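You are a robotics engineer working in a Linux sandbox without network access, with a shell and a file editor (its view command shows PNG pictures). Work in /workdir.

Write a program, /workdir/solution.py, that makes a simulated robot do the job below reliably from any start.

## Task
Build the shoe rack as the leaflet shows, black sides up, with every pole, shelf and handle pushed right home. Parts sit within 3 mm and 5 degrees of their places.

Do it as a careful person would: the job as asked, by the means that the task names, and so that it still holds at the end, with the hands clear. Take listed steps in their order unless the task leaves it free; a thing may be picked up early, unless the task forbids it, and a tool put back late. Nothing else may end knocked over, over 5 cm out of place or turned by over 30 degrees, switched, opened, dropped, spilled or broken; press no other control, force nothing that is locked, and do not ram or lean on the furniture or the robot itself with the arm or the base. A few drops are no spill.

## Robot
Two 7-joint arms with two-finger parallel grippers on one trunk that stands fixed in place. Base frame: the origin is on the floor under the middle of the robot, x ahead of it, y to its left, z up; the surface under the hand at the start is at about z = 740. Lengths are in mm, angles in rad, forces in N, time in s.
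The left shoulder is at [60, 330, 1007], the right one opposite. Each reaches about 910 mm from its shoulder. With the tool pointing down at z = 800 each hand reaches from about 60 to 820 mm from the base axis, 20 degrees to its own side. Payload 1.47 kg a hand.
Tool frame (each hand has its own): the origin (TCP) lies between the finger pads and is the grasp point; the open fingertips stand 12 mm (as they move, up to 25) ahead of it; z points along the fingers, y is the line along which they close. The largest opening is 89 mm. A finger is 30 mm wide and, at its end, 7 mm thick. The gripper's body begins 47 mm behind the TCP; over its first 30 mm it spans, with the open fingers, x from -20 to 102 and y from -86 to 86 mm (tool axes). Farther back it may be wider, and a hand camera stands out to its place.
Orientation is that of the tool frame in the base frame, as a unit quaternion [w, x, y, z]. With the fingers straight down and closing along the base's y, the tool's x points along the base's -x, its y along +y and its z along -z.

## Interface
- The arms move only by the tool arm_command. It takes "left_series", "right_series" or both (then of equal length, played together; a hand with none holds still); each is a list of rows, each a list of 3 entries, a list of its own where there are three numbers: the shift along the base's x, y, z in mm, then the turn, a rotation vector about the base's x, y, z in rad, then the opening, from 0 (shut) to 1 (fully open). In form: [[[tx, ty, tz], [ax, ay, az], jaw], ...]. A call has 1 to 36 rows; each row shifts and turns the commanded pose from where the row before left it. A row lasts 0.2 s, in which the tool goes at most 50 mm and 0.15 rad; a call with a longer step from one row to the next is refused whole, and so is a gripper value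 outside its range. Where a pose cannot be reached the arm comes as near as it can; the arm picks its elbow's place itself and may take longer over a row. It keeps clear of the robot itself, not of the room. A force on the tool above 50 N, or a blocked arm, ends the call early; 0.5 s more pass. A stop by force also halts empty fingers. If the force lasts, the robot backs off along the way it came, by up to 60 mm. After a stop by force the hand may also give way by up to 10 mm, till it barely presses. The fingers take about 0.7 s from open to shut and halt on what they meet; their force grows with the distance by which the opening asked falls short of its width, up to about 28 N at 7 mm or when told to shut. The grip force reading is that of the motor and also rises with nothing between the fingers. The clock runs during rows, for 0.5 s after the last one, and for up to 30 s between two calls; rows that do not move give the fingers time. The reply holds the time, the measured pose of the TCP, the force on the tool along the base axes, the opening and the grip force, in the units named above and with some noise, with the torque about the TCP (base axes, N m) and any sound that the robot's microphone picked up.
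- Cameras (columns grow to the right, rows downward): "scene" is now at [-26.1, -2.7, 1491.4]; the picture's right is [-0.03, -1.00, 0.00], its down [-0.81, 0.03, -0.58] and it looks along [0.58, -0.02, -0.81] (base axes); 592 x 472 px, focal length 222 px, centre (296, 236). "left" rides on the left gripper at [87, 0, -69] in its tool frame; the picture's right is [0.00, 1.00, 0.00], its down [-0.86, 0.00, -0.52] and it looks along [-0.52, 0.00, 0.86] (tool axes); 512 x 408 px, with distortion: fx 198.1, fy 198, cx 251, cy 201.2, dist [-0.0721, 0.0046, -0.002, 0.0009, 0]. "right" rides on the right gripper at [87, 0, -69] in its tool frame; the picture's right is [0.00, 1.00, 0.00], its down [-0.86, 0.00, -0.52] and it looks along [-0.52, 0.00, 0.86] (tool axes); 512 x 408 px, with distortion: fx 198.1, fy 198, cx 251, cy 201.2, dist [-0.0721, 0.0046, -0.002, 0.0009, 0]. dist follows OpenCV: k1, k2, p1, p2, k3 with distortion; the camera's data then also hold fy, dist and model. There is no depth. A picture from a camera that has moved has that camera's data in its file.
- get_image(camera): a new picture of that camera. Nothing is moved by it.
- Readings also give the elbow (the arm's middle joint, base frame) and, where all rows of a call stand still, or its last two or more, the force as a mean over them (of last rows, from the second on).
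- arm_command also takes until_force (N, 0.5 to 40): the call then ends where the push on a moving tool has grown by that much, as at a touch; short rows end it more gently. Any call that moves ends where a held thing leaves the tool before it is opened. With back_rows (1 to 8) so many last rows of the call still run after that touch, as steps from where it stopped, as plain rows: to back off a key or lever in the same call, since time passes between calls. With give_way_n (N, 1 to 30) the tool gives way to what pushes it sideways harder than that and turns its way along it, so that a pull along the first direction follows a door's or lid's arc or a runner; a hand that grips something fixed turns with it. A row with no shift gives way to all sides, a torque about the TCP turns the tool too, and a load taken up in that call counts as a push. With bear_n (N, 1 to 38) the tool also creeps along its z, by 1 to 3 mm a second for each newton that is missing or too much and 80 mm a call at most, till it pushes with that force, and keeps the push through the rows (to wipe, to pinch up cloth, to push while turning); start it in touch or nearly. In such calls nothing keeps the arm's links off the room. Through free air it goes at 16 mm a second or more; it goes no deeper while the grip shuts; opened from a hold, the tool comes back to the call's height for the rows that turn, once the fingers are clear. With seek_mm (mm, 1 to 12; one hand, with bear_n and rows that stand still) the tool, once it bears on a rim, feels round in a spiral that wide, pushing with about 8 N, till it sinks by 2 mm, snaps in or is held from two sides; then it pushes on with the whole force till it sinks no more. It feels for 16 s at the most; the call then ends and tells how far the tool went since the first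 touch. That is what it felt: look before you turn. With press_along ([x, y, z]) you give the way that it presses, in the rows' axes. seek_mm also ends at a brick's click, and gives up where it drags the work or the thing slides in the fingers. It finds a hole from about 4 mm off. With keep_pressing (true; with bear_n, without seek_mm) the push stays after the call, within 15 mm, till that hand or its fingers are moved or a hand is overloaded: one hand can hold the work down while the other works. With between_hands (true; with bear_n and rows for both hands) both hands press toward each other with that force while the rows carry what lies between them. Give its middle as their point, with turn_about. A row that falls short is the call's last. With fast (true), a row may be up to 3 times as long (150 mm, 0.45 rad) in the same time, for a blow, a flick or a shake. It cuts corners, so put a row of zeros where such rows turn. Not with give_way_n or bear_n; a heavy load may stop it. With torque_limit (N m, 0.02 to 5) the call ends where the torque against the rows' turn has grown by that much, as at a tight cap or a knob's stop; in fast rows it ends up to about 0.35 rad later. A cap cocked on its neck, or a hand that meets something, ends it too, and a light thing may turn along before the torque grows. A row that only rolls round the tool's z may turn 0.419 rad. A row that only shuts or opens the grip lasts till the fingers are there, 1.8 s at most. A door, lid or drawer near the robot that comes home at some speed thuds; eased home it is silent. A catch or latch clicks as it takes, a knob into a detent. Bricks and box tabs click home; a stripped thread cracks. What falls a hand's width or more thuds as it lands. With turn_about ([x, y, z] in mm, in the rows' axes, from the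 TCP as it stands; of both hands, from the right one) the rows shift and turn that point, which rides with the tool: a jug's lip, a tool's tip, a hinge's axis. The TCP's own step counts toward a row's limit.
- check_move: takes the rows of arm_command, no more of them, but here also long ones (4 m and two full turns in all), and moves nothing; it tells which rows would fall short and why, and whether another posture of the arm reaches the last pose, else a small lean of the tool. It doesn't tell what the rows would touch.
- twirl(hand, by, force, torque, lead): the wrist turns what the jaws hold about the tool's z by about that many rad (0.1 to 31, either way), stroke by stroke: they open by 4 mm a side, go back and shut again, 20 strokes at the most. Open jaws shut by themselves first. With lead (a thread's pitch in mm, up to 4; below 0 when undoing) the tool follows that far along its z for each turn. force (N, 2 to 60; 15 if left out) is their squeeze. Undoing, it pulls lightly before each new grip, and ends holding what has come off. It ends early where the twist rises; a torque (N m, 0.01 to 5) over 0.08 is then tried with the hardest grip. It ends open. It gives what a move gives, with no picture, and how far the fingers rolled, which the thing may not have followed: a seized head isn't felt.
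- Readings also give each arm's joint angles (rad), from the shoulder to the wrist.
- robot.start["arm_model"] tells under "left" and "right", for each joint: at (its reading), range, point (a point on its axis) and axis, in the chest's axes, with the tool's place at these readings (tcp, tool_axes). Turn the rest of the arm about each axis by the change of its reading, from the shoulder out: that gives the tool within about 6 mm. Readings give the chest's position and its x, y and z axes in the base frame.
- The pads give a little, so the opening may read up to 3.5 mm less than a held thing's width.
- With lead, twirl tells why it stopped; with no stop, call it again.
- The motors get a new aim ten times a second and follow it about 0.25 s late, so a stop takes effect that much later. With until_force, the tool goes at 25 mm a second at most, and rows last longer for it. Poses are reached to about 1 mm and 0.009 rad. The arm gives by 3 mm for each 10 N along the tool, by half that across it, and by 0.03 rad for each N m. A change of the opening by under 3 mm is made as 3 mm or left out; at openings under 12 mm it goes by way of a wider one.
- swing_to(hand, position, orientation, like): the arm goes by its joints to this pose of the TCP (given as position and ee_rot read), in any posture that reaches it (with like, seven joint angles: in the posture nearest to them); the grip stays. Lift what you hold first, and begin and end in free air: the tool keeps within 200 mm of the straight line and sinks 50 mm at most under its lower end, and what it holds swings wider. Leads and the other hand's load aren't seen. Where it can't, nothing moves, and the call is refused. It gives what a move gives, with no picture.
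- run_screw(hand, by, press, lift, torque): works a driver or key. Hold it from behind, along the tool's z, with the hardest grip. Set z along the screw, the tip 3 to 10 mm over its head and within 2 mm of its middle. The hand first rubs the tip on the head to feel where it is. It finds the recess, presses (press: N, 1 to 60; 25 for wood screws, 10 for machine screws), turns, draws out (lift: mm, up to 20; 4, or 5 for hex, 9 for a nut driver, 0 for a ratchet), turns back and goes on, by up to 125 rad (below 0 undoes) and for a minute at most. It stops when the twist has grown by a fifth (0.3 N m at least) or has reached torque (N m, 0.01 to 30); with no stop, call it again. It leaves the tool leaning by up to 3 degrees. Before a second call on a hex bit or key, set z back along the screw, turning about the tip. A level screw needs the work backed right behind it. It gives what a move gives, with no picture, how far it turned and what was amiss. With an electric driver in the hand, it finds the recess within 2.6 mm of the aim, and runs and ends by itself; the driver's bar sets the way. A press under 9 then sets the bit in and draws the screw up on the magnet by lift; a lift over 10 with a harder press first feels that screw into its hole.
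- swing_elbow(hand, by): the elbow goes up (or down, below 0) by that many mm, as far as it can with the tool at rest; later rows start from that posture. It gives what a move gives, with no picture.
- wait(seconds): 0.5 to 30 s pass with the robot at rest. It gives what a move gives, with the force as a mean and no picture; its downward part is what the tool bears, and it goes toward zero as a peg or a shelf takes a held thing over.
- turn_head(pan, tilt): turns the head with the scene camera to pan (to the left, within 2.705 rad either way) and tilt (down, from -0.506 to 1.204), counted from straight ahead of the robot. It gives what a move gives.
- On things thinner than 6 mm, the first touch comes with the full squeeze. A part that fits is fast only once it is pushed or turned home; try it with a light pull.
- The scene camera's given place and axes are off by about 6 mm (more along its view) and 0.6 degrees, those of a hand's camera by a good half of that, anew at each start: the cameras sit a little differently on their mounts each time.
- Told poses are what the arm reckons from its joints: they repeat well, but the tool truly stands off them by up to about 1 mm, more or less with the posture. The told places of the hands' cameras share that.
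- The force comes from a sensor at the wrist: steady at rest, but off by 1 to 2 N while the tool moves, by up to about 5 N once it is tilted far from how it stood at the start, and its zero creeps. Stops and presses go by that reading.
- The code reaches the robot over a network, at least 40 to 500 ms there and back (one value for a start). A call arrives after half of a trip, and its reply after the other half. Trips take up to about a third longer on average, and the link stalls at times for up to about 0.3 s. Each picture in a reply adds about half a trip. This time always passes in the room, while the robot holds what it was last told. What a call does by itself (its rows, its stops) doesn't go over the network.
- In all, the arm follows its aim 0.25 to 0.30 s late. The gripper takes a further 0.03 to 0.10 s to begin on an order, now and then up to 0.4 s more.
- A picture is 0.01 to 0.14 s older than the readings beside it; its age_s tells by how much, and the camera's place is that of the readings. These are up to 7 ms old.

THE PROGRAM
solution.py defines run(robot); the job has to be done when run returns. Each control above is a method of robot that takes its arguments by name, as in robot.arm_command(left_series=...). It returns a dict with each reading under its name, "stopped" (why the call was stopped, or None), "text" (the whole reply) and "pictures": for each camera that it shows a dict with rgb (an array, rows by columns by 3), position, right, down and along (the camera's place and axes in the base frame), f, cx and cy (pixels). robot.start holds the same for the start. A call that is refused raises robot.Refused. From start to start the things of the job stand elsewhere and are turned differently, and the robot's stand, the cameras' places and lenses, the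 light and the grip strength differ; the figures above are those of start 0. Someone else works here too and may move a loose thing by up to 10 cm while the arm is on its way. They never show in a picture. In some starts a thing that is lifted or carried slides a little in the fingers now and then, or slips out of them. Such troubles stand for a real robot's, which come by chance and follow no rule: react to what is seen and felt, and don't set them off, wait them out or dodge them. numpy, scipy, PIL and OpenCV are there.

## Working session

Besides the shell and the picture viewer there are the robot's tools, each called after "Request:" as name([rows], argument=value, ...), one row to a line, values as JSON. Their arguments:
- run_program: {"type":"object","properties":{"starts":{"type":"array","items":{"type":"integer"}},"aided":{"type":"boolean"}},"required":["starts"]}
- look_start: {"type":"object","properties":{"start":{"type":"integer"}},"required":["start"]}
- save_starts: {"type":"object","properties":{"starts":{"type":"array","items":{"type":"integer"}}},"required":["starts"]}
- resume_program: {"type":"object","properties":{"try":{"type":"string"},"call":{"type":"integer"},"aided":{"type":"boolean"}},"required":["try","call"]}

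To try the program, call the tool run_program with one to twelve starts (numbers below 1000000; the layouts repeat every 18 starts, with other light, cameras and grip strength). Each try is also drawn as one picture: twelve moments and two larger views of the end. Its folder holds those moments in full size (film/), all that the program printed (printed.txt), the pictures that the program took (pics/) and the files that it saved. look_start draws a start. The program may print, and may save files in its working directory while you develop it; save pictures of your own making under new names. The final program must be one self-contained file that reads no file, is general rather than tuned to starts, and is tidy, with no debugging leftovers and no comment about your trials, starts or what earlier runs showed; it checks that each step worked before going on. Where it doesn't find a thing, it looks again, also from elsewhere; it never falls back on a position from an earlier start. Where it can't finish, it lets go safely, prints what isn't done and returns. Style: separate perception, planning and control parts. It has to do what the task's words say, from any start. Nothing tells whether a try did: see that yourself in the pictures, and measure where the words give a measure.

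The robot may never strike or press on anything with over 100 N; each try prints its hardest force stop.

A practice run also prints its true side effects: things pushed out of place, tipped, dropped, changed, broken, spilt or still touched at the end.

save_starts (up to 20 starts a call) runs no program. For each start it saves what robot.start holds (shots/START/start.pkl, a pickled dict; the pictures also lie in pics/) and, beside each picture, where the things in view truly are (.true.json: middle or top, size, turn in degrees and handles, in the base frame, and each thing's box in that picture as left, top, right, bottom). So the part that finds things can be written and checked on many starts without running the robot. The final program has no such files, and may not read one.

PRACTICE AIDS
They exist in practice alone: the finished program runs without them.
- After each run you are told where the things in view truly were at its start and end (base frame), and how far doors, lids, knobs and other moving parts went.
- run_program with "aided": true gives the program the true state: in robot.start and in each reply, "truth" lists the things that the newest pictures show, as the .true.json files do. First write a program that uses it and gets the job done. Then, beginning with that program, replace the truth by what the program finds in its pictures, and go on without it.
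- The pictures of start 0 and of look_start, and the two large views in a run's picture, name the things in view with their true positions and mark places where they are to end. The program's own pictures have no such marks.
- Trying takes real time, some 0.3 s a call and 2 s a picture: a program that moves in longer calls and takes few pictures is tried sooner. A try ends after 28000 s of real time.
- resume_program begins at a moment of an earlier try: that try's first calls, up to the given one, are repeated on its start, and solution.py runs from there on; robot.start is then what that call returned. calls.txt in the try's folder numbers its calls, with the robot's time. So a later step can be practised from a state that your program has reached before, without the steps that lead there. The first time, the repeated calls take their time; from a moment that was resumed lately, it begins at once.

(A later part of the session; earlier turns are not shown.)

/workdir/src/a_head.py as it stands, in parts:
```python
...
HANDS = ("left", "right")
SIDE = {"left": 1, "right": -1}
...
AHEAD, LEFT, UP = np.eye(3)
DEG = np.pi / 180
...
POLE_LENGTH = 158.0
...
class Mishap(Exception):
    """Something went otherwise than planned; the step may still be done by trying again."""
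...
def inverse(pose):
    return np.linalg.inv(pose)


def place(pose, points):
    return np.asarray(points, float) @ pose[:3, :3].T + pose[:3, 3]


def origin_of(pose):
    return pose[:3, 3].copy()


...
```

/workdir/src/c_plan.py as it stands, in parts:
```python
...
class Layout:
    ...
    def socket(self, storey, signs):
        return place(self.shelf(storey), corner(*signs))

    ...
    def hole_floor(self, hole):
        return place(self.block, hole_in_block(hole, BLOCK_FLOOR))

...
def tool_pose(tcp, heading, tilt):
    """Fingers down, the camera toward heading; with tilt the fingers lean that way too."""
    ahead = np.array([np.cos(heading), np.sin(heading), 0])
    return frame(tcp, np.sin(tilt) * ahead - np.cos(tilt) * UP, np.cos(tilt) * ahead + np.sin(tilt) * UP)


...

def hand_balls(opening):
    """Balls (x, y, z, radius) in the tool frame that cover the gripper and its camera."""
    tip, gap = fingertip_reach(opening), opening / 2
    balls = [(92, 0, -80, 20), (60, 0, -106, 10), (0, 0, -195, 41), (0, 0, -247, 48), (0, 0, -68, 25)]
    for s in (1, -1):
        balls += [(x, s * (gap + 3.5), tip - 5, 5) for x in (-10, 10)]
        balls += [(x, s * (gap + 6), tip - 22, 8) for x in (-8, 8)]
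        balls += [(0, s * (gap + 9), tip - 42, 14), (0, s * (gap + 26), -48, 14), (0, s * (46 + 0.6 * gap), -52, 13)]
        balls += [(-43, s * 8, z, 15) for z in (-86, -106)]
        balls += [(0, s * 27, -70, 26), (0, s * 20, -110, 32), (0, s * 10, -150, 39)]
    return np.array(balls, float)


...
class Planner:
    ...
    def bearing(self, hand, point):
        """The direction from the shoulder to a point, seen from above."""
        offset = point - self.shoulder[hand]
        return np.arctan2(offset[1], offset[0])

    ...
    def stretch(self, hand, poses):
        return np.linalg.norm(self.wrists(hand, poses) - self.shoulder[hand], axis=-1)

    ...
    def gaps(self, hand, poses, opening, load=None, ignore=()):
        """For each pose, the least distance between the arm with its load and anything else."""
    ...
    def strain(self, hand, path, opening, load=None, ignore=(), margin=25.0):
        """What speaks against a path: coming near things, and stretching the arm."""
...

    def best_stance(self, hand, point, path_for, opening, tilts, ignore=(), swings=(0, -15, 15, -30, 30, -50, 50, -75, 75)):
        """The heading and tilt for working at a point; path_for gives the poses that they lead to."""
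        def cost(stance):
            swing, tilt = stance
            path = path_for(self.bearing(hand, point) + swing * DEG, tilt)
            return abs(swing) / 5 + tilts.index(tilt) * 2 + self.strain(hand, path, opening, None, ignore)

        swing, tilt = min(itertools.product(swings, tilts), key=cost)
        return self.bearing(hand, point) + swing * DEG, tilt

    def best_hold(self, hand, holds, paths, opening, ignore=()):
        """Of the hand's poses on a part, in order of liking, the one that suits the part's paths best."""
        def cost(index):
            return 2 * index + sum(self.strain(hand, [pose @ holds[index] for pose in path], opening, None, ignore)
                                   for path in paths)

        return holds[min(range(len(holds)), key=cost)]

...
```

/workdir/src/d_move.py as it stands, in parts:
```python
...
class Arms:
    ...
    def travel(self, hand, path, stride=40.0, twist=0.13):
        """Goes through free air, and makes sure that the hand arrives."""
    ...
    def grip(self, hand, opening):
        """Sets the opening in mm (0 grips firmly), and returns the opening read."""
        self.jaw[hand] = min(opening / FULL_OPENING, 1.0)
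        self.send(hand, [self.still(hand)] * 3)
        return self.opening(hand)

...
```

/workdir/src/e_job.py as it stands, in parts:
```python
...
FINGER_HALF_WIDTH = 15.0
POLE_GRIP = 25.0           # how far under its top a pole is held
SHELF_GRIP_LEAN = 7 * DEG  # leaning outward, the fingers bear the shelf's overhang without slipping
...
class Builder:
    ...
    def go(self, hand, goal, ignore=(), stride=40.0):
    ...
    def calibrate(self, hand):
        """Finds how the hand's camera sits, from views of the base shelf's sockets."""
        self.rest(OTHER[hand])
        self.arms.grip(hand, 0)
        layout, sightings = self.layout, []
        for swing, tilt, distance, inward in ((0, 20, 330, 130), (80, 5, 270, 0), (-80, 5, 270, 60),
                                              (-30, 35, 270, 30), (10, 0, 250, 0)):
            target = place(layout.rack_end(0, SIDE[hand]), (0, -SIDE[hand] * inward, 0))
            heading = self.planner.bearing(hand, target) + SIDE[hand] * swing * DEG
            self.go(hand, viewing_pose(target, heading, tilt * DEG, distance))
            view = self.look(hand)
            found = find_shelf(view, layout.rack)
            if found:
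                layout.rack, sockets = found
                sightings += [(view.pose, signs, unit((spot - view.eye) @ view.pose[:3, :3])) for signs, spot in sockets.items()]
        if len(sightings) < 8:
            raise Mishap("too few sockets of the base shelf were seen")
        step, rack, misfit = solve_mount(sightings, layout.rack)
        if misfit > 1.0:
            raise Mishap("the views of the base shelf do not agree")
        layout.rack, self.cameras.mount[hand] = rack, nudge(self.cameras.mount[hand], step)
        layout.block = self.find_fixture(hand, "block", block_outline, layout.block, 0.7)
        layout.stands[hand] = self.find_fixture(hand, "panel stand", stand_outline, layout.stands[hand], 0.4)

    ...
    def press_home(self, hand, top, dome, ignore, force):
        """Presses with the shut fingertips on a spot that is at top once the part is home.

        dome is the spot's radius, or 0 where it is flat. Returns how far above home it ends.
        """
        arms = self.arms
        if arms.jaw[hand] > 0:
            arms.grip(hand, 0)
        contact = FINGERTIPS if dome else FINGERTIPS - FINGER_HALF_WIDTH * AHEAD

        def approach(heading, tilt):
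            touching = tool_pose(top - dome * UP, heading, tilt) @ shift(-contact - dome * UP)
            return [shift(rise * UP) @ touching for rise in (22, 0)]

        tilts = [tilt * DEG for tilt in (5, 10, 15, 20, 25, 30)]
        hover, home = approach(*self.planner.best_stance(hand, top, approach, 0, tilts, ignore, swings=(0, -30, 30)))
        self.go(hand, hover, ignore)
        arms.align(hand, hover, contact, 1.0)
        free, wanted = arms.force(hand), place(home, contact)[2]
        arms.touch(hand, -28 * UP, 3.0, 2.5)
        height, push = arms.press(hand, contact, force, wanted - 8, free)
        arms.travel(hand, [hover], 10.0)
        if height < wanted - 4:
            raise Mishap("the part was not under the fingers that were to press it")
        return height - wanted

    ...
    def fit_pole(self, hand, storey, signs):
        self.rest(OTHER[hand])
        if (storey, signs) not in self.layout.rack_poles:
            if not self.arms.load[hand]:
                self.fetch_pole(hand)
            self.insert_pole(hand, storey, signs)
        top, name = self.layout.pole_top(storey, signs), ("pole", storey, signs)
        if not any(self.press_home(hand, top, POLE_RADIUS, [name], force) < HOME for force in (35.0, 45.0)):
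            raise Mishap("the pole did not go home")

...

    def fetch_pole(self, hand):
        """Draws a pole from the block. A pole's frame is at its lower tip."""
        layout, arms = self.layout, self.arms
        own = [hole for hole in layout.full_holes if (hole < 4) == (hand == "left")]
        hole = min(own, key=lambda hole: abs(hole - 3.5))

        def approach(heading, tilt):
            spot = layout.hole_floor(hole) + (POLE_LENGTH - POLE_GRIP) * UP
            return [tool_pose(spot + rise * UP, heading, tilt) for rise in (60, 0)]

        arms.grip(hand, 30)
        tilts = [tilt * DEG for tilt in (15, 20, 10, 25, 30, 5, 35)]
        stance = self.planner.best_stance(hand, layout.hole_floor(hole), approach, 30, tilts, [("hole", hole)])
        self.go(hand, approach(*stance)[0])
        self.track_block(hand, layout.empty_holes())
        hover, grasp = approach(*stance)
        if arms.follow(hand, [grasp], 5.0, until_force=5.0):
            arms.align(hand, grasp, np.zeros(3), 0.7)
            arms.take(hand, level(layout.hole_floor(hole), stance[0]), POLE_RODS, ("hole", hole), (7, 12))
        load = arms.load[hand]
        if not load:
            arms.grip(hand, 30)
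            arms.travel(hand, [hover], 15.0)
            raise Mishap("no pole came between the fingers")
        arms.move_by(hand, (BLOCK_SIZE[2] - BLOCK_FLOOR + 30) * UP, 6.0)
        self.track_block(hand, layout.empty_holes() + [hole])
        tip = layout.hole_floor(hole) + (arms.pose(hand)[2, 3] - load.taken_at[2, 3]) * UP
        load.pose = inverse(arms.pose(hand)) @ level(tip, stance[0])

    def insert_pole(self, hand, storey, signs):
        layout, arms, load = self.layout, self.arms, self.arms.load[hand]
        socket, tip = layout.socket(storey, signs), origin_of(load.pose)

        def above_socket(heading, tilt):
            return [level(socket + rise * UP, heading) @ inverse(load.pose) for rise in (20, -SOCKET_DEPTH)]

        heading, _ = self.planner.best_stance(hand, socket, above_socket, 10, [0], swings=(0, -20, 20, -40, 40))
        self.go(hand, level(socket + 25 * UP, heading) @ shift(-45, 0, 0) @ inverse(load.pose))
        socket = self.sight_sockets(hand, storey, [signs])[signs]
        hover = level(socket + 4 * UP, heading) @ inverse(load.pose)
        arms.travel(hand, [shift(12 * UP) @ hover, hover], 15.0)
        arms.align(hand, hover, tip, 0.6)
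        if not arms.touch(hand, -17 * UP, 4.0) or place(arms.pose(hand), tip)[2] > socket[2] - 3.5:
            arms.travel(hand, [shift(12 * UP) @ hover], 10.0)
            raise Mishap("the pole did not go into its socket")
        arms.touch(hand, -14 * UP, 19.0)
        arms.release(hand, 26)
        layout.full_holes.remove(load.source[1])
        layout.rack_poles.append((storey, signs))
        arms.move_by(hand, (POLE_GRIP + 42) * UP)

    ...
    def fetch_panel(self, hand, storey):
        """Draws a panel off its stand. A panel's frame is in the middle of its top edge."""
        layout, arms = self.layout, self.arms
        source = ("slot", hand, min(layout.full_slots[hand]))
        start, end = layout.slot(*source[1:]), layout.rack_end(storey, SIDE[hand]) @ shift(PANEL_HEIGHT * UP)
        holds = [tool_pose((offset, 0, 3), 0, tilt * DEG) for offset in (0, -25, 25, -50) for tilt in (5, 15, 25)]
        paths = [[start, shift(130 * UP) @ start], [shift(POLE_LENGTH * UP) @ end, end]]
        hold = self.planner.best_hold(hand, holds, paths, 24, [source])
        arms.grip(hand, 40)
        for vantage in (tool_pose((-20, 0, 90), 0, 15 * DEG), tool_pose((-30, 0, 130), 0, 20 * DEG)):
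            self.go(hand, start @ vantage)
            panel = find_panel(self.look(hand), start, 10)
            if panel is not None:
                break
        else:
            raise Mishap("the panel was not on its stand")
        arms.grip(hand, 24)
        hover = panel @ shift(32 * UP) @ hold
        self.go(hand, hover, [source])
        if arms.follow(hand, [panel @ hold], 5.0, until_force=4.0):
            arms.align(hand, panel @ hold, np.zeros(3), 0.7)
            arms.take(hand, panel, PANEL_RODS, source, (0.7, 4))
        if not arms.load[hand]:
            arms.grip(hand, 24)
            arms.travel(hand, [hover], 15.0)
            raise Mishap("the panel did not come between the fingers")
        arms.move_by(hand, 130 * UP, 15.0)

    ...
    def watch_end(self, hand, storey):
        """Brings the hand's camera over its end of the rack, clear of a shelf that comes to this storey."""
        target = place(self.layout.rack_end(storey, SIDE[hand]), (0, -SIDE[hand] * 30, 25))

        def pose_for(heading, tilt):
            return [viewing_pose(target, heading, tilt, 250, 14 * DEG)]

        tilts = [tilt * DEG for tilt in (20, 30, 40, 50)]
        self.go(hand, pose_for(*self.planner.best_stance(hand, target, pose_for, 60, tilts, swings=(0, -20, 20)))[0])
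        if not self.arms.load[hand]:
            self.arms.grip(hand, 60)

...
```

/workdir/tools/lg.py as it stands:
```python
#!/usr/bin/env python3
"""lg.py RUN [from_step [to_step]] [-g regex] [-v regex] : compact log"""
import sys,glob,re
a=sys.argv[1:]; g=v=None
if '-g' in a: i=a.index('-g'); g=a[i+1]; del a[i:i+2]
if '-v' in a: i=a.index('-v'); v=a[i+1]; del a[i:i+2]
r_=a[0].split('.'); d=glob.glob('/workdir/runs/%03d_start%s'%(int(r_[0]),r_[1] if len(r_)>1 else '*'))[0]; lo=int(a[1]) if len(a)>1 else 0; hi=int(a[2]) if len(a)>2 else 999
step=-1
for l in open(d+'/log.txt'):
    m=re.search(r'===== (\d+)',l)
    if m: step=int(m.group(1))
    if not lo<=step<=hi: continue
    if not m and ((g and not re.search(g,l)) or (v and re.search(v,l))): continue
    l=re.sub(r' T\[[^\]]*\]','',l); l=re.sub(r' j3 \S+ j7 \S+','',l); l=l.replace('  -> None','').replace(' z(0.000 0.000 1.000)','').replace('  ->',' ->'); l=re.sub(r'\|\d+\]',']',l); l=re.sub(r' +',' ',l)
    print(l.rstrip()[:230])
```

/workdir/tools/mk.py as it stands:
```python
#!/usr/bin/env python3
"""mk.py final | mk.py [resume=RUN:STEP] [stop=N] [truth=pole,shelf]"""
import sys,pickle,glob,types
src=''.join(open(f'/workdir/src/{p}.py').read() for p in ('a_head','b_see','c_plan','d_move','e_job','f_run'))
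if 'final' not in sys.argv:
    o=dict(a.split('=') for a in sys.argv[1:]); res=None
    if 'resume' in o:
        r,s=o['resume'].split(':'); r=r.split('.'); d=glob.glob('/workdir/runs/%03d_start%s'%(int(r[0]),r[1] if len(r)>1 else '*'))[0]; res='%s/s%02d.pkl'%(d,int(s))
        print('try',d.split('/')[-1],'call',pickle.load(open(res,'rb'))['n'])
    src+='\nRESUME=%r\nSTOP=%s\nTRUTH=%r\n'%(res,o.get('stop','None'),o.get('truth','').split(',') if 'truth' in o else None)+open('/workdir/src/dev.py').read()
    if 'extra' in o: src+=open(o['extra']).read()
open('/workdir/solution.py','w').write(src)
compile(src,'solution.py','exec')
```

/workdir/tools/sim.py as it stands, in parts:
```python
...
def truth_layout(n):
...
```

```bash
cd /workdir; python3 - <<'E'
p='src/c_plan.py'; s=open(p).read()
old=s[s.index("    def best_stance(self"):s.index("    def best_hold(self")]
new='''    def best_stance(self, hand, point, path_for, opening, manners, ignore=(), swings=(0, -15, 15, -30, 30, -50, 50, -75, 75)):
        """The heading and manner for working at a point; path_for gives the poses that they lead to.

        manners holds the choices other than the heading, such as tilts, each with what speaks against it.
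        """
        def cost(stance):
            swing, manner = stance
            path = path_for(self.bearing(hand, point) + swing * DEG, manner)
            return abs(swing) / 5 + manners[manner] + self.strain(hand, path, opening, None, ignore)

        swing, manner = min(itertools.product(swings, manners), key=cost)
        return self.bearing(hand, point) + swing * DEG, manner

'''
s=s.replace(old,new)
s=s.replace('''def hand_balls(opening):''','''def tilts_near(liked, least, most):
    """Tilts between two limits in degrees, each with a cost that grows away from the liked one."""
    return {tilt * DEG: abs(tilt - liked) / 2.5 for tilt in range(least, most + 1, 5)}


def hand_balls(opening):''')
open(p,'w').write(s)
p='src/e_job.py'; s=open(p).read()
s=s.replace("        tilts = [tilt * DEG for tilt in (5, 10, 15, 20, 25, 30)]\n","        tilts = tilts_near(5, 5, 30)\n")
s=s.replace("        tilts = [tilt * DEG for tilt in (20, 30, 40, 50)]\n","        tilts = tilts_near(20, 20, 50)\n")
s=s.replace("above_socket, 10, [0], swings","above_socket, 10, {0: 0}, swings")
s=s.replace("self.fetch_pole(hand)","self.fetch_pole(hand, self.layout.socket(storey, signs))")
old=s[s.index("    def fetch_pole(self"):s.index("        self.go(hand, approach(*stance)[0])")]
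new='''    def fetch_pole(self, hand, socket):
        """Draws a pole from the block, in a hold that also suits its socket. A pole's frame is at its lower tip."""
        layout, arms, planner = self.layout, self.arms, self.planner
        own = [hole for hole in layout.full_holes if (hole < 4) == (hand == "left")]
        hole = min(own, key=lambda hole: abs(hole - 3.5))

        def holding(tip, heading, tilt, depth):
            return tool_pose(tip + (POLE_LENGTH - depth) * UP, heading, tilt)

        def approach(heading, hold):
            return [holding(layout.hole_floor(hole) + rise * UP, heading, *hold) for rise in (hold[1] + 35, 0)]

        holds = {(tilt, depth): cost + max(POLE_GRIPS) - depth
                 + planner.strain(hand, [holding(socket + 16 * UP, planner.bearing(hand, socket), tilt, depth)], 10)
                 for tilt, cost in tilts_near(15, 0, 35).items() for depth in POLE_GRIPS}
        stance = planner.best_stance(hand, layout.hole_floor(hole), approach, 24, holds, [("hole", hole)])
        arms.grip(hand, 24)
'''
s=s.replace(old,new)
s=s.replace("POLE_GRIP = 25.0           # how far under its top a pole is held","POLE_GRIPS = (25, 16, 8)   # how far under its top a pole may be held")
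s=s.replace("(POLE_GRIP + 42) * UP","(max(POLE_GRIPS) + 42) * UP")
s=s.replace("""            arms.grip(hand, 30)
            arms.travel(hand, [hover], 15.0)
            raise Mishap("no pole""","""            arms.grip(hand, 24)
            arms.travel(hand, [hover], 15.0)
            raise Mishap("no pole""")
open(p,'w').write(s)
E
cat > tmp/pl.py <<'E'
import sys; sys.path.insert(0,'/workdir/tools'); from sim import *
for n in range(18):
    L,P,T=truth_layout(n); out=[]; layout=L; planner=P; t0=time.process_time()
    for storey in (0,1):
        for hand,x in itertools.product(HANDS,(-1,1)):
            own=[h for h in L.full_holes if (h<4)==(hand=='left')]; hole=min(own,key=lambda h:abs(h-3.5)); socket=L.socket(storey,(x,SIDE[hand]))
            def holding(tip, heading, tilt, depth):
                return tool_pose(tip + (POLE_LENGTH - depth) * UP, heading, tilt)
            def approach(heading, hold):
                return [holding(layout.hole_floor(hole) + rise * UP, heading, *hold) for rise in (hold[1] + 35, 0)]
            holds = {(tilt, depth): cost + max(POLE_GRIPS) - depth
                 + planner.strain(hand, [holding(socket + 16 * UP, planner.bearing(hand, socket), tilt, depth)], 10)
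                 for tilt, cost in tilts_near(15, 0, 35).items() for depth in POLE_GRIPS}
            st=P.best_stance(hand,L.hole_floor(hole),approach,24,holds,[('hole',hole)]); a=np.array(approach(*st))
            if storey: out.append('%3.0f/%2.0f/%2d g%2.0f s%3.0f i%3.0f'%((st[0]-P.bearing(hand,L.hole_floor(hole)))/DEG,st[1][0]/DEG,st[1][1],P.gaps(hand,a,24,None,[('hole',hole)]).min(),P.stretch(hand,a).max(),P.stretch(hand,holding(socket + 16 * UP, planner.bearing(hand, socket),*st[1]))))
            L.full_holes.remove(hole); L.rack_poles.append((storey,(x,SIDE[hand])))
        L.top_level=1; L.rack_panels=[(0,1),(0,-1)]; L.full_slots={h:[1] for h in HANDS}; L.spare_shelves.pop('left',0)
    print('%2d'%n,'d%3.0f'%place(inverse(L.rack),origin_of(L.block))[0],' | '.join(out),'%.1f'%(time.process_time()-t0))
E
python3 tmp/pl.py
```

```text
 0 d221 -50/15/25 g22 s581 i378 |   0/15/25 g19 s535 i504 |  75/15/25 g23 s580 i363 |   0/15/25 g41 s525 i490 2.6
 1 d162   0/ 5/ 8 g 9 s593 i458 | -15/ 0/25 g10 s605 i610 |   0/ 0/ 8 g10 s612 i481 | -15/ 5/ 8 g 6 s575 i608 2.5
 2 d162  15/ 5/ 8 g 6 s606 i466 |  15/ 5/ 8 g 6 s587 i605 |   0/ 0/ 8 g11 s562 i447 |   0/ 0/ 8 g13 s555 i587 2.5
 3 d198 -50/15/25 g17 s567 i376 |   0/10/25 g21 s555 i534 |  30/10/25 g15 s559 i406 |   0/ 0/25 g24 s580 i580 2.6
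 4 d193 -50/15/25 g19 s582 i391 |   0/10/25 g20 s565 i546 |  30/10/25 g13 s543 i393 |   0/ 0/25 g16 s570 i573 2.5
 5 d164   0/ 0/ 8 g12 s576 i457 |   0/ 0/ 8 g13 s562 i592 |   0/ 0/ 8 g11 s577 i452 |   0/ 0/ 8 g11 s563 i591 2.4
 6 d216 -50/15/25 g19 s589 i384 |   0/15/25 g25 s552 i519 |  50/15/25 g18 s565 i373 |   0/15/25 g25 s527 i502 2.5
 7 d229 -15/ 0/25 g17 s608 i444 |   0/ 0/ 8 g12 s577 i596 | -15/15/25 g10 s590 i370 |   0/15/25 g64 s594 i497 2.6
 8 d216 -50/15/25 g17 s599 i381 |   0/15/25 g33 s566 i512 |  50/15/25 g20 s548 i373 |   0/ 0/25 g24 s573 i569 2.5
 9 d178 -15/ 5/25 g12 s596 i437 |   0/ 0/25 g20 s602 i593 |  15/ 0/25 g 6 s558 i425 |   0/ 0/16 g 7 s547 i572 2.5
10 d196 -50/15/25 g18 s583 i383 |   0/15/25 g26 s549 i514 |  30/ 0/25 g17 s577 i433 |   0/ 0/25 g 7 s560 i572 2.6
11 d208 -30/15/25 g15 s601 i418 |   0/15/25 g22 s571 i544 |  75/15/25 g23 s560 i363 |   0/10/25 g22 s527 i516 2.5
12 d201 -50/15/25 g16 s587 i380 |   0/15/25 g24 s557 i518 |  30/10/25 g16 s576 i424 |  15/10/25 g18 s551 i558 2.3
13 d192   0/ 5/ 8 g 7 s602 i463 |   0/ 5/ 8 g 6 s579 i607 |  50/15/25 g15 s585 i383 |   0/15/25 g36 s558 i517 2.5
14 d216 -50/15/25 g18 s585 i387 |   0/15/25 g13 s551 i529 |  50/15/25 g19 s563 i396 |   0/15/25 g52 s523 i511 2.5
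15 d216 -50/15/25 g18 s581 i362 |   0/15/25 g24 s544 i492 |  50/15/25 g19 s545 i399 |   0/15/25 g45 s506 i523 2.4
16 d195 -30/10/25 g14 s557 i403 |   0/ 0/25 g19 s580 i580 |  50/15/25 g17 s562 i375 |   0/10/25 g22 s549 i529 2.5
17 d192   0/10/ 8 g 2 s631 i475 |  15/ 5/ 8 g 6 s624 i634 | -15/15/25 g11 s574 i393 |   0/15/25 g33 s578 i538 2.6
```

```bash
cd /workdir; sed -i 's/"block", block_outline, layout.block, 0.7)/"block", block_outline, layout.block, 0.55)/' src/e_job.py; tools/mk.py truth=pole,shelf,panel,handle
```

```text
(no output)
```

Request:
run_program(starts=[17,19,7,13,11,5], aided=true)

```text
start 17: the program ran to its end; ended at 1199 s after 713 calls; force stops 0; side effects: none; picture: runs/036_start17/film.png
truly, at the start (base frame, mm): cloth shelf middle [530.0, -120.0, 763.0], turned -90.0 degrees; cloth shelf middle [529.0, 360.0, 763.0], turned 1.0 degrees; cloth shelf middle [632.0, -586.0, 763.0], turned -1.0 degrees; steel pole middle [686.0, 28.0, 825.0], turned -79.0 degrees; steel pole middle [699.0, -21.0, 825.0], turned -79.0 degrees; steel pole middle [705.0, -68.0, 825.0], turned -79.0 degrees; steel pole middle [715.0, -118.0, 825.0], turned -79.0 degrees; sleeved panel middle [569.0, 153.0, 812.0], turned -94.0 degrees; sleeved panel middle [624.0, -386.0, 812.0], turned -92.0 degrees; steel pole middle [725.0, -167.0, 825.0], turned -79.0 degrees; steel pole middle [737.0, -214.0, 825.0], turned -79.0 degrees; steel pole middle [749.0, -266.0, 825.0], turned -79.0 degrees; steel pole middle [758.0, -313.0, 825.0], turned -79.0 degrees; sleeved panel middle [572.0, 203.0, 812.0], turned -94.0 degrees; sleeved panel middle [622.0, -436.0, 812.0], turned -92.0 degrees; rack handle middle [337.0, 23.0, 748.0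], turned 9.0 degrees
truly, at the end (base frame, mm): cloth shelf middle [527.0, -120.0, 763.0], turned -89.0 degrees; cloth shelf middle [527.0, -120.0, 934.0], turned -89.0 degrees; cloth shelf middle [526.0, -120.0, 1105.0], turned 91.0 degrees; sleeved panel middle [522.0, 83.0, 846.0], turned -89.0 degrees; sleeved panel middle [531.0, -322.0, 846.0], turned -88.0 degrees; sleeved panel middle [521.0, 84.0, 1017.0], turned -89.0 degrees; sleeved panel middle [532.0, -321.0, 1017.0], turned -88.0 degrees; rack handle middle [521.0, 83.0, 1152.0], turned 91.0 degrees; rack handle middle [531.0, -322.0, 1151.0], turned -89.0 degrees
NOT DONE []
calls 713 clock 1198.6 cpu 18

start 19: the program ran to its end; ended at 628 s after 428 calls; force stops 0; side effects: none; picture: runs/036_start19/film.png
truly, at the start (base frame, mm): cloth shelf middle [529.0, -8.0, 763.0], turned -88.0 degrees; cloth shelf middle [494.0, 447.0, 763.0], turned 0.0 degrees; cloth shelf middle [534.0, -512.0, 763.0], turned 0.0 degrees; steel pole middle [695.0, 181.0, 825.0], turned -92.0 degrees; steel pole middle [696.0, 131.0, 825.0], turned -92.0 degrees; steel pole middle [692.0, 83.0, 825.0], turned -92.0 degrees; steel pole middle [690.0, 33.0, 825.0], turned -92.0 degrees; sleeved panel middle [543.0, 250.0, 812.0], turned -90.0 degrees; sleeved panel middle [654.0, -283.0, 812.0], turned -83.0 degrees; steel pole middle [689.0, -17.0, 825.0], turned -92.0 degrees; steel pole middle [690.0, -65.0, 825.0], turned -92.0 degrees; steel pole middle [689.0, -119.0, 825.0], turned -92.0 degrees; steel pole middle [687.0, -167.0, 825.0], turned -92.0 degrees; sleeved panel middle [543.0, 300.0, 812.0], turned -90.0 degrees; sleeved panel middle [660.0, -333.0, 812.0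], turned -83.0 degrees; rack handle middle [346.0, 129.0, 748.0], turned 3.0 degrees
truly, at the end (base frame, mm): cloth shelf middle [525.0, -13.0, 763.0], turned -89.0 degrees; cloth shelf middle [525.0, -12.0, 934.0], turned -89.0 degrees; cloth shelf middle [534.0, -512.0, 763.0], turned 0.0 degrees; steel pole middle [623.0, 192.0, 1020.0], turned -78.0 degrees; steel pole middle [420.0, 188.0, 1020.0], turned -97.0 degrees; sleeved panel middle [523.0, 189.0, 846.0], turned -89.0 degrees; sleeved panel middle [530.0, -215.0, 846.0], turned -89.0 degrees; steel pole middle [610.0, -138.0, 782.0], turned -75.0 degrees; steel pole middle [688.0, -167.0, 825.0], turned -92.0 degrees; sleeved panel middle [543.0, 300.0, 812.0], turned -90.0 degrees; sleeved panel middle [660.0, -333.0, 812.0], turned -83.0 degrees; rack handle middle [346.0, 129.0, 748.0], turned 3.0 degrees; rack handle middle [347.0, -142.0, 748.0], turned 3.0 degrees
(step 12 call 392) front right pole on shelf 2: the pole did not go into its socket
(step 12 call 398) front right pole on shelf 2: the pole did not go into its socket
(step 12 call 405) front right pole on shelf 2: the pole did not go into its socket
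(step 12 call 414) front right pole on shelf 2: the pole did not go into its socket
(step 12 call 422) front right pole on shelf 2: the pole did not go into its socket
NOT DONE ['front right pole on shelf 2']
calls 428 clock 628.1 cpu 12

start 7: the program ran to its end; ended at 1019 s after 706 calls; force stops 0; side effects: none; picture: runs/036_start7/film.png
truly, at the start (base frame, mm): cloth shelf middle [477.0, -14.0, 763.0], turned -93.0 degrees; cloth shelf middle [475.0, 455.0, 763.0], turned 0.0 degrees; cloth shelf middle [486.0, -493.0, 763.0], turned 0.0 degrees; steel pole middle [647.0, 117.0, 825.0], turned -71.0 degrees; steel pole middle [665.0, 70.0, 825.0], turned -71.0 degrees; steel pole middle [678.0, 25.0, 825.0], turned -71.0 degrees; steel pole middle [695.0, -23.0, 825.0], turned -71.0 degrees; sleeved panel middle [500.0, 247.0, 812.0], turned -85.0 degrees; sleeved panel middle [507.0, -289.0, 812.0], turned -85.0 degrees; steel pole middle [711.0, -70.0, 825.0], turned -71.0 degrees; steel pole middle [729.0, -115.0, 825.0], turned -71.0 degrees; steel pole middle [748.0, -166.0, 825.0], turned -71.0 degrees; steel pole middle [763.0, -211.0, 825.0], turned -71.0 degrees; sleeved panel middle [496.0, 296.0, 812.0], turned -85.0 degrees; sleeved panel middle [512.0, -339.0, 812.0], turned -85.0 degrees; rack handle middle [267.0, 124.0, 748.0], turned 0.0 degrees
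truly, at the end (base frame, mm): cloth shelf middle [479.0, -15.0, 763.0], turned -92.0 degrees; cloth shelf middle [479.0, -15.0, 934.0], turned -92.0 degrees; cloth shelf middle [479.0, -15.0, 1105.0], turned 88.0 degrees; sleeved panel middle [488.0, 187.0, 846.0], turned -93.0 degrees; sleeved panel middle [472.0, -218.0, 846.0], turned -92.0 degrees; sleeved panel middle [487.0, 186.0, 1017.0], turned -92.0 degrees; sleeved panel middle [470.0, -217.0, 1017.0], turned -92.0 degrees; rack handle middle [487.0, 187.0, 1152.0], turned 88.0 degrees; rack handle middle [470.0, -218.0, 1151.0], turned -92.0 degrees
NOT DONE []
calls 706 clock 1018.7 cpu 18

start 13: the program ran to its end; ended at 476 s after 290 calls; force stops 0; side effects: none; picture: runs/036_start13/film.png
truly, at the start (base frame, mm): cloth shelf middle [510.0, -30.0, 763.0], turned -94.0 degrees; cloth shelf middle [441.0, 461.0, 763.0], turned 2.0 degrees; cloth shelf middle [454.0, -497.0, 763.0], turned 0.0 degrees; steel pole middle [676.0, 124.0, 825.0], turned -82.0 degrees; steel pole middle [686.0, 74.0, 825.0], turned -82.0 degrees; steel pole middle [690.0, 27.0, 825.0], turned -82.0 degrees; steel pole middle [696.0, -23.0, 825.0], turned -82.0 degrees; sleeved panel middle [487.0, 245.0, 812.0], turned -99.0 degrees; sleeved panel middle [612.0, -294.0, 812.0], turned -86.0 degrees; steel pole middle [703.0, -73.0, 825.0], turned -82.0 degrees; steel pole middle [712.0, -120.0, 825.0], turned -82.0 degrees; steel pole middle [721.0, -173.0, 825.0], turned -82.0 degrees; steel pole middle [727.0, -221.0, 825.0], turned -82.0 degrees; sleeved panel middle [494.0, 294.0, 812.0], turned -99.0 degrees; sleeved panel middle [615.0, -344.0, 812.0], turned -86.0 degrees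; rack handle middle [286.0, 122.0, 748.0], turned -9.0 degrees
truly, at the end (base frame, mm): cloth shelf middle [530.0, 44.0, 763.0], turned -75.0 degrees; cloth shelf middle [527.0, 82.0, 859.0], turned -64.0 degrees; cloth shelf middle [454.0, -497.0, 763.0], turned 0.0 degrees; steel pole middle [677.0, 124.0, 825.0], turned -82.0 degrees; steel pole middle [686.0, 75.0, 825.0], turned -82.0 degrees; steel pole middle [576.0, 266.0, 850.0], turned -25.0 degrees; steel pole middle [380.0, 213.0, 850.0], turned -28.0 degrees; sleeved panel middle [478.0, 240.0, 846.0], turned -74.0 degrees; sleeved panel middle [582.0, -151.0, 846.0], turned -75.0 degrees; steel pole middle [484.0, -178.0, 850.0], turned -118.0 degrees; steel pole middle [680.0, -126.0, 849.0], turned -120.0 degrees; steel pole middle [723.0, -173.0, 825.0], turned -82.0 degrees; steel pole middle [729.0, -220.0, 825.0], turned -82.0 degrees; sleeved panel middle [443.0, 333.0, 812.0], turned -90.0 degrees; sleeved panel middle [615.0, -344.0, 812.0], turned -86.0 degrees; rack handle middle [286.0, 122.0, 748.0], turned -9.0 degrees
(step 7 call 196) right panel on shelf 1: the part slipped out of the right hand
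(step 9 call 265) shelf 2: the shelf did not settle on the poles
(step 9 call 268) shelf 2: the part slipped out of the left hand
(step 9 call 275) shelf 2: the rack was not found
(step 9 call 280) shelf 2: the rack was not found
(step 9 call 285) shelf 2: the rack was not found
NOT DONE ['shelf 2']
calls 290 clock 476.1 cpu 11

start 11: the program ran to its end; ended at 1120 s after 727 calls; force stops 0; side effects: none; picture: runs/036_start11/film.png
truly, at the start (base frame, mm): cloth shelf middle [474.0, -136.0, 763.0], turned -90.0 degrees; cloth shelf middle [481.0, 337.0, 763.0], turned -1.0 degrees; cloth shelf middle [504.0, -596.0, 763.0], turned 4.0 degrees; steel pole middle [683.0, 42.0, 825.0], turned -91.0 degrees; steel pole middle [685.0, -9.0, 825.0], turned -91.0 degrees; steel pole middle [681.0, -56.0, 825.0], turned -91.0 degrees; steel pole middle [681.0, -107.0, 825.0], turned -91.0 degrees; sleeved panel middle [552.0, 135.0, 812.0], turned -91.0 degrees; sleeved panel middle [522.0, -382.0, 812.0], turned -91.0 degrees; steel pole middle [680.0, -157.0, 825.0], turned -91.0 degrees; steel pole middle [681.0, -205.0, 825.0], turned -91.0 degrees; steel pole middle [682.0, -259.0, 825.0], turned -91.0 degrees; steel pole middle [681.0, -307.0, 825.0], turned -91.0 degrees; sleeved panel middle [553.0, 185.0, 812.0], turned -91.0 degrees; sleeved panel middle [522.0, -432.0, 812.0], turned -91.0 degrees; rack handle middle [282.0, 2.0, 748.0], turned -6.0 degrees
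truly, at the end (base frame, mm): cloth shelf middle [477.0, -138.0, 763.0], turned -90.0 degrees; cloth shelf middle [477.0, -137.0, 934.0], turned -90.0 degrees; cloth shelf middle [476.0, -137.0, 1105.0], turned 90.0 degrees; sleeved panel middle [476.0, 65.0, 846.0], turned -90.0 degrees; sleeved panel middle [478.0, -340.0, 846.0], turned -90.0 degrees; sleeved panel middle [476.0, 65.0, 1017.0], turned -90.0 degrees; sleeved panel middle [478.0, -339.0, 1017.0], turned -90.0 degrees; rack handle middle [475.0, 65.0, 1152.0], turned 90.0 degrees; rack handle middle [477.0, -340.0, 1151.0], turned -90.0 degrees
NOT DONE []
calls 727 clock 1119.8 cpu 18

start 5: the program ran to its end; ended at 177 s after 109 calls; force stops 0; side effects: none; picture: runs/036_start5/film.png
truly, at the start (base frame, mm): cloth shelf middle [486.0, -18.0, 763.0], turned -89.0 degrees; cloth shelf middle [475.0, 455.0, 763.0], turned 0.0 degrees; cloth shelf middle [662.0, -508.0, 763.0], turned -179.0 degrees; steel pole middle [648.0, 176.0, 825.0], turned -90.0 degrees; steel pole middle [650.0, 125.0, 825.0], turned -90.0 degrees; steel pole middle [648.0, 78.0, 825.0], turned -90.0 degrees; steel pole middle [648.0, 27.0, 825.0], turned -90.0 degrees; sleeved panel middle [562.0, 248.0, 812.0], turned -97.0 degrees; sleeved panel middle [480.0, -287.0, 812.0], turned -85.0 degrees; steel pole middle [648.0, -23.0, 825.0], turned -90.0 degrees; steel pole middle [650.0, -71.0, 825.0], turned -90.0 degrees; steel pole middle [651.0, -125.0, 825.0], turned -90.0 degrees; steel pole middle [651.0, -173.0, 825.0], turned -90.0 degrees; sleeved panel middle [568.0, 298.0, 812.0], turned -97.0 degrees; sleeved panel middle [485.0, -336.0, 812.0], turned -85.0 degrees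; rack handle middle [301.0, 123.0, 748.0], turned 3.0 degrees
truly, at the end (base frame, mm): cloth shelf middle [486.0, -18.0, 763.0], turned -89.0 degrees; cloth shelf middle [475.0, 455.0, 763.0], turned 0.0 degrees; cloth shelf middle [662.0, -508.0, 763.0], turned -179.0 degrees; steel pole middle [648.0, 176.0, 825.0], turned -90.0 degrees; steel pole middle [650.0, 125.0, 825.0], turned -90.0 degrees; steel pole middle [648.0, 78.0, 825.0], turned -90.0 degrees; steel pole middle [652.0, 25.0, 825.0], turned -90.0 degrees; sleeved panel middle [562.0, 248.0, 812.0], turned -97.0 degrees; sleeved panel middle [480.0, -287.0, 812.0], turned -85.0 degrees; steel pole middle [648.0, -23.0, 825.0], turned -90.0 degrees; steel pole middle [650.0, -71.0, 825.0], turned -90.0 degrees; steel pole middle [651.0, -125.0, 825.0], turned -90.0 degrees; steel pole middle [651.0, -173.0, 825.0], turned -90.0 degrees; sleeved panel middle [568.0, 298.0, 812.0], turned -97.0 degrees; sleeved panel middle [485.0, -336.0, 812.0], turned -85.0 degrees; rack handle middle [301.0, 123.0, 748.0], turned 3.0 degrees
(step 3 call 66) front left pole on shelf 1: no pole came between the fingers
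(step 3 call 75) front left pole on shelf 1: no pole came between the fingers
(step 3 call 85) front left pole on shelf 1: no pole came between the fingers
(step 3 call 95) front left pole on shelf 1: no pole came between the fingers
(step 3 call 106) front left pole on shelf 1: no pole came between the fingers
NOT DONE ['front left pole on shelf 1']
calls 109 clock 176.9 cpu 6
```

```bash
cd /workdir; tools/lg.py 36.5 3 3 | head -16 | cut -c1-200; tools/lg.py 36.19 12 12 -v 'route|best_st'| head -34 | cut -c1-250
```

```text
[55] ===== 3 front left pole on shelf 1
[55] route [(300, -457, 1180)] gap 95 stretch 463
[56] travel right at <299.3 -457.5 1180.3 y-27.66 z(0.013 0.003 -1.000)> F[ 0. -0.3 0. ] o0.0 sw-7
[56] best_stance -> (-1.314, (0.262, 25))
[57] grip -> 23.900 left at <299.4 419.5 1179.7 y20.51 z(-0.007 0.003 -1.000)> F[-0.3 0.1 0. ] o23.9 sw-15
[57] route [(649, 52, 939)] gap 11 stretch 561
[58] travel left at <415.7 297.8 1099.2 y-11.04 z(0.064 -0.064 -0.996)> F[0.5 0.1 0.2] o23.9 sw-17
[59] travel left at <531.7 174.0 1019.6 y-42.89 z(0.088 -0.151 -0.985)> F[ 0. -0.1 0.4] o23.9 sw-2
[60] travel left at <648.4 51.9 937.7 y-75.15 z(0.061 -0.242 -0.968)> F[ 0. 0.1 -0.3] o23.9 sw20
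[61] view 61 left
[61] truth
[63] align left at <649.6 52.0 879.1 y-75.15 z(0.061 -0.242 -0.968)> F[0.1 0.5 0.3] o23.9 sw21
[64] grip -> 0.000 left at <649.7 52.1 879.3 y-75.16 z(0.063 -0.244 -0.968)> F[0.1 0.3 0.3] o0.0 sw21
[65] grip -> 23.900 left at <649.7 52.1 879.3 y-75.16 z(0.063 -0.244 -0.968)> F[0.3 0.3 0.3] o23.9 sw21
[66] travel left at <648.4 51.4 938.3 y-75.16 z(0.063 -0.244 -0.968)> F[0. 0.2 0.2] o23.9 sw21
[66] EXC Mishap('no pole came between the fingers')
[377] ===== 12 front right pole on shelf 2
[378] travel left at <299.3 429.4 1179.5 y22.60 z(0.002 0.000 -1.000)> F[0.2 0.1 0.4] o0.0 sw13
[379] grip -> 24.100 right at <299.8 -448.1 1180.0 y-26.24 z(-0.005 -0.003 -1.000)> F[ 0.5 0.3 -0.1] o24.1 sw8
[380] travel right at <429.5 -304.8 1180.2 y-4.01 z(-0.002 0.000 -1.000)> F[0.4 0.3 0. ] o24.1 sw-4
[381] travel right at <685.1 -118.9 938.9 y18.64 z(-0.003 -0.009 -1.000)> F[ 0. 0.1 -0.4] o24.1 sw11
[382] view 382 right
[382] truth sh[531, -10, 934]|-88.0,0 po[624, 196, 1019]|-76.0,0 po[421, 188, 1020]|-95.0,0 po[624, 196, 848]|-34.0,0 po[421, 188, 849]|-37.0,0 pa[524, 191, 846]|-88.0,0 pa[540, -213, 846]|-88.0,0 po[438, -217, 849]|-130.0,0 po[64
[384] align right at <686.6 -116.8 896.0 y18.64 z(-0.001 -0.008 -1.000)> F[0.3 0. 0.1] o24.1 sw11
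[385] grip -> 9.900 right at <686.6 -116.8 895.9 y18.64 z(-0.001 -0.008 -1.000)> F[ 0.3 -0.1 0. ] o9.9 sw11
[387] view 387 right
[387] HELD pole truth-belief [ 1.8 -0.1 -0.3] tilt 1 yaw -92.0
[387] truth sh[531, -10, 934]|-88.0,0 po[624, 196, 1019]|-76.0,0 po[421, 188, 1020]|-95.0,0 po[624, 196, 848]|-34.0,0 po[421, 188, 849]|-37.0,0 pa[524, 191, 846]|-88.0,0 pa[540, -213, 846]|-88.0,0 po[438, -217, 849]|-130.0,0 po[64
[388] travel right at <389.9 -229.3 1131.1 y16.91 z(-0.004 -0.011 -1.000)> F[ 0.3 0.3 -0.2] o9.9 sw-9
[389] view 389 right
[389] HELD pole truth-belief [ 4.7 0.5 -0.2] tilt 2 yaw -95.0
[389] truth sh[525, -13, 763]|-89.0,0 sh[525, -12, 934]|-89.0,0 po[623, 192, 1020]|-78.0,0 po[420, 189, 1020]|-97.0,0 po[623, 192, 848]|-35.0,0 po[420, 188, 849]|-38.0,0 pa[523, 189, 846]|-89.0,0 pa[530, -215, 846]|-89.0,0 po[427,
[389] find_sockets -> {(-1, -1):[ 426.5 -217. 957. ]}
[390] travel right at <427.0 -216.6 1110.6 y16.91 z(-0.000 -0.012 -1.000)> F[ 0.2 0. -0.1] o9.9 sw-7
[390] align right at <427.0 -216.6 1110.6 y16.91 z(-0.000 -0.012 -1.000)> F[ 0.2 0. -0.1] o9.9 sw-7
[391] touch -> True right at <427.4 -216.6 1107.4 y16.91 z(-0.000 -0.012 -1.000)> F[0. 0.1 0.5] o9.9 sw-7
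[392] travel right at <426.2 -217.6 1122.4 y16.91 z(-0.001 -0.010 -1.000)> F[ 0.3 0.3 -0.3] o9.9 sw-7
[392] EXC Mishap('the pole did not go into its socket')
[392] ===== 12 front right pole on shelf 2
[393] travel right at <383.3 -230.0 1132.5 y17.02 z(-0.002 -0.010 -1.000)> F[ 0.3 0.2 -0.1] o9.9 sw-9
[394] view 394 right
[394] HELD pole truth-belief [ 4.2 0.2 -0.6] tilt 2 yaw -94.0
[394] truth sh[525, -13, 763]|-89.0,0 sh[525, -12, 934]|-89.0,0 po[623, 192, 1020]|-78.0,0 po[420, 189, 1020]|-97.0,0 po[623, 192, 848]|-35.0,0 po[420, 188, 849]|-38.0,0 pa[523, 189, 846]|-89.0,0 pa[530, -215, 846]|-89.0,0 po[427,
[394] find_sockets -> {(-1, -1):[ 426.8 -216.8 957. ]}
[395] travel right at <426.1 -216.4 1111.0 y17.02 z(-0.004 -0.011 -1.000)> F[ 0.3 0.2 -0.2] o9.9 sw-6
[396] align right at <428.2 -216.5 1111.0 y17.02 z(-0.004 -0.011 -1.000)> F[ 0.4 0.1 -0.1] o9.9 sw-6
[397] touch -> True right at <428.6 -216.5 1107.4 y17.02 z(-0.004 -0.011 -1.000)> F[0. 0. 0.5] o9.9 sw-6
[398] travel right at <426.1 -216.5 1122.5 y17.02 z(-0.004 -0.011 -1.000)> F[ 0.5 0.3 -0.3] o9.9 sw-6
[398] EXC Mishap('the pole did not go into its socket')
[398] ===== 12 front right pole on shelf 2
```

```bash
cd /workdir; tools/lg.py 36.13 7 7 -v 'route|best_st|travel' | cut -c1-200 | head -22; tools/lg.py 36.13 9 9 -v 'route|best_st|find_on_t|find_sock' | sed -n 12,52p | cut -c1-200
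```

```text
[185] ===== 7 right panel on shelf 1
[186] grip -> 40.000 right at <597.0 -237.9 972.8 y9.41 z(0.085 0.017 -0.996)> F[0.4 0.3 0.2] o40.0 sw1
[188] view 188 right
[188] truth sh[514, -29, 763]|-93.0,0 po[626, 168, 849]|-43.0,0 po[423, 179, 850]|-46.0,0 po[401, -226, 849]|-136.0,0 po[604, -236, 849]|-139.0,0
[188] find_panel -> <611.4 -294.4 872.0 y3.99>
[189] grip -> 23.900 right at <593.3 -297.1 961.7 y4.13 z(0.263 0.023 -0.964)> F[0.1 0.3 0.1] o23.9 sw0
[194] align right at <586.5 -295.7 875.2 y4.08 z(0.423 0.033 -0.906)> F[0.2 0.2 0.4] o23.9 sw0
[195] grip -> 1.600 right at <586.5 -295.7 875.1 y3.95 z(0.421 0.032 -0.907)> F[0.2 0. 0.3] o1.6 sw0
[196] >> stopped in row 5 (right hand): the held thing left the tool; the commanded pose is now the measured one
[196] EXC Mishap('the part slipped out of the right hand')
[196] ===== 7 right panel on shelf 1
[197] grip -> 40.000 right at <586.3 -295.5 943.9 y3.95 z(0.423 0.032 -0.906)> F[0.2 0.1 0.5] o40.0 sw-0
[199] view 199 right
[199] truth sh[514, -29, 763]|-93.0,0 po[626, 168, 849]|-43.0,0 po[423, 179, 850]|-46.0,0 po[401, -226, 849]|-136.0,0 po[604, -236, 849]|-139.0,0
[199] find_panel -> <610.3 -294.6 872.0 y4.14>
[200] grip -> 23.900 right at <594.4 -296.6 962.3 y4.06 z(0.263 0.017 -0.965)> F[0. 0.2 0.5] o23.9 sw0
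[202] align right at <585.3 -296.1 874.6 y4.10 z(0.419 0.031 -0.907)> F[ 0. -0.1 0.7] o23.9 sw0
[203] grip -> 1.600 right at <585.2 -296.1 874.5 y4.10 z(0.419 0.031 -0.907)> F[ 0.1 -0.1 0.7] o1.6 sw0
[206] view 206 right
[206] HELD panel truth-belief [ 0.5 1.1 -1.1] tilt 0 yaw -93.0
[206] truth sh[514, -29, 763]|-93.0,0 po[626, 168, 849]|-43.0,0 po[423, 179, 850]|-46.0,0 pa[496, -275, 996]|-93.0,0 po[401, -226, 849]|-136.0,0 po[604, -236, 849]|-139.0,0
[206] find_on_table -> (<514.3 -11.6 740.0 y-2.77>, 0.874)
[239] travel left at <299.2 411.7 1179.7 y18.64 z(-0.004 -0.003 -1.000)> F[ 0.1 0.1 -0.2] o60.1 sw11
[240] travel left at <265.4 428.7 1034.9 y54.60 z(0.037 0.132 -0.991)> F[ 0.1 -0.1 -0.4] o60.1 sw-1
[241] travel left at <231.2 446.2 890.4 y91.28 z(-0.010 0.257 -0.966)> F[ 0.4 -0.9 -0.9] o60.1 sw-17
[242] view 242 left
[242] truth sh[514, -29, 763]|-93.0,0 po[626, 168, 849]|-43.0,0 po[423, 179, 850]|-46.0,0 pa[524, 173, 846]|-93.0,0 pa[504, -231, 846]|-93.0,0 po[401, -226, 849]|-136.0,0 po[604, -237, 849]|-139.0,0
[242] find_shelf_outline -> (<440.7 460.0 740.0 y91.63>, 0.428)
[242] find_shelf -> (<441.1 460.7 740.0 y91.73>, {(-1, 1):[241.3 352.4 786. ], (1, 1):[235.1 556.3 786. ]})
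[243] grip -> 20.800 left at <231.2 446.1 889.9 y91.18 z(-0.011 0.255 -0.967)> F[ 0.4 -1.1 -0.7] o20.8 sw-17
[244] travel left at <233.2 454.1 805.8 y91.70 z(0.119 0.002 -0.993)> F[-0.4 0.4 0.3] o20.8 sw39
[245] >> left hand out of reach, approached as far as the arm can: row 1
[245] raise_elbow left at <233.4 454.2 805.8 y91.70 z(0.120 0.003 -0.993)> F[-0.4 0. 0.3] o20.8 sw39
[246] >> left hand out of reach, approached as far as the arm can: row 1
[246] raise_elbow left at <233.4 454.2 805.8 y91.70 z(0.120 0.003 -0.993)> F[-0.4 0. 0.1] o20.8 sw39
[247] view 247 left
[247] truth sh[514, -29, 763]|-93.0,0 po[626, 168, 849]|-43.0,0 po[423, 179, 850]|-46.0,0 pa[524, 173, 846]|-93.0,0 pa[504, -231, 846]|-93.0,0 po[401, -226, 849]|-136.0,0 po[604, -237, 849]|-139.0,0
[247] align left at <233.4 454.2 805.8 y91.70 z(0.120 0.003 -0.993)> F[-0.4 0. 0.1] o20.8 sw39
[248] touch -> True left at <235.2 454.3 787.1 y91.70 z(0.120 0.003 -0.993)> F[-0.7 -0.1 0.9] o20.8 sw63
[249] grip -> 16.700 left at <235.2 454.4 787.2 y91.70 z(0.120 0.003 -0.993)> F[-0.6 0.5 0.1] o16.7 sw63
[250] touch -> True left at <235.3 454.2 787.2 y91.62 z(0.120 0.003 -0.993)> F[-0.4 0.2 0. ] o16.7 sw63
[251] grip -> 12.700 left at <235.3 454.3 787.2 y91.63 z(0.118 0.005 -0.993)> F[-0.3 0.3 0.2] o12.7 sw63
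[253] travel left at <234.7 453.6 999.7 y91.64 z(0.218 0.007 -0.976)> F[-0.5 0. -1.4] o12.7 sw80
[254] view 254 right
[254] truth sh[514, -29, 763]|-93.0,0 sh[441, 461, 996]|2.0,6 po[626, 168, 849]|-43.0,0 po[423, 179, 850]|-46.0,0 pa[524, 173, 846]|-93.0,0 pa[504, -231, 846]|-93.0,0 po[401, -226, 849]|-136.0,0 po[60
[254] find_shelf_outline -> (<513.9 -28.0 740.0 y-2.89>, 0.746)
[254] track_rack -> 1.334
[255] travel left at <523.3 177.6 998.8 y-2.95 z(-0.004 -0.217 -0.976)> F[-0.1 0.7 -1. ] o12.7 sw36
[256] view 256 right
[256] truth sh[514, -29, 763]|-93.0,0 sh[514, -29, 958]|-93.0,3 po[626, 168, 849]|-43.0,0 po[423, 179, 850]|-46.0,0 pa[524, 173, 846]|-93.0,0 pa[504, -231, 846]|-93.0,0 po[402, -226, 849]|-136.0,0 po[
[256] find_held_shelf -> <514.0 -29.3 950.5 y-2.68 z(-0.011 -0.008 1.000)>
[258] view 258 right
[258] truth sh[514, -29, 763]|-93.0,0 sh[514, -30, 950]|-93.0,2 po[626, 168, 850]|-43.0,0 po[423, 179, 850]|-46.0,0 pa[524, 173, 846]|-93.0,0 pa[504, -231, 846]|-93.0,0 po[401, -226, 849]|-136.0,0 po[
[258] find_held_shelf -> <513.3 -28.2 930.8 y-2.71 z(-0.004 -0.048 0.999)>
[260] view 260 right
[260] truth sh[514, -29, 763]|-93.0,0 sh[513, -31, 947]|-93.0,0 po[625, 168, 850]|-43.0,0 po[423, 178, 850]|-46.0,0 pa[524, 173, 846]|-93.0,0 pa[504, -231, 846]|-93.0,0 po[401, -226, 849]|-136.0,1 po[
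[260] find_held_shelf -> <513.1 -30.1 928.1 y-2.79 z(-0.001 -0.023 1.000)>
[261] align left at <523.1 177.3 978.4 y-3.02 z(-0.015 -0.285 -0.958)> F[-0.5 0.9 -0.9] o13.3 sw38
[262] touch -> True left at <523.5 177.3 974.1 y-3.13 z(-0.016 -0.292 -0.956)> F[-0.7 1.3 0.1] o13.3 sw38
[263] touch -> False left at <524.0 176.5 973.9 y-3.13 z(-0.016 -0.294 -0.956)> F[-0.8 1.3 9.6] o13.3 sw38
[264] view 264 right
[264] truth sh[514, -29, 763]|-93.0,0 sh[514, -32, 944]|-93.0,0 po[626, 166, 849]|-43.0,1 po[423, 177, 849]|-46.0,1 pa[524, 173, 846]|-93.0,1 pa[504, -231, 846]|-93.0,1 po[402, -227, 849]|-136.0,1 po[
[264] find_held_shelf -> <514.0 -31.2 925.1 y-2.91 z(-0.001 -0.014 1.000)>
```

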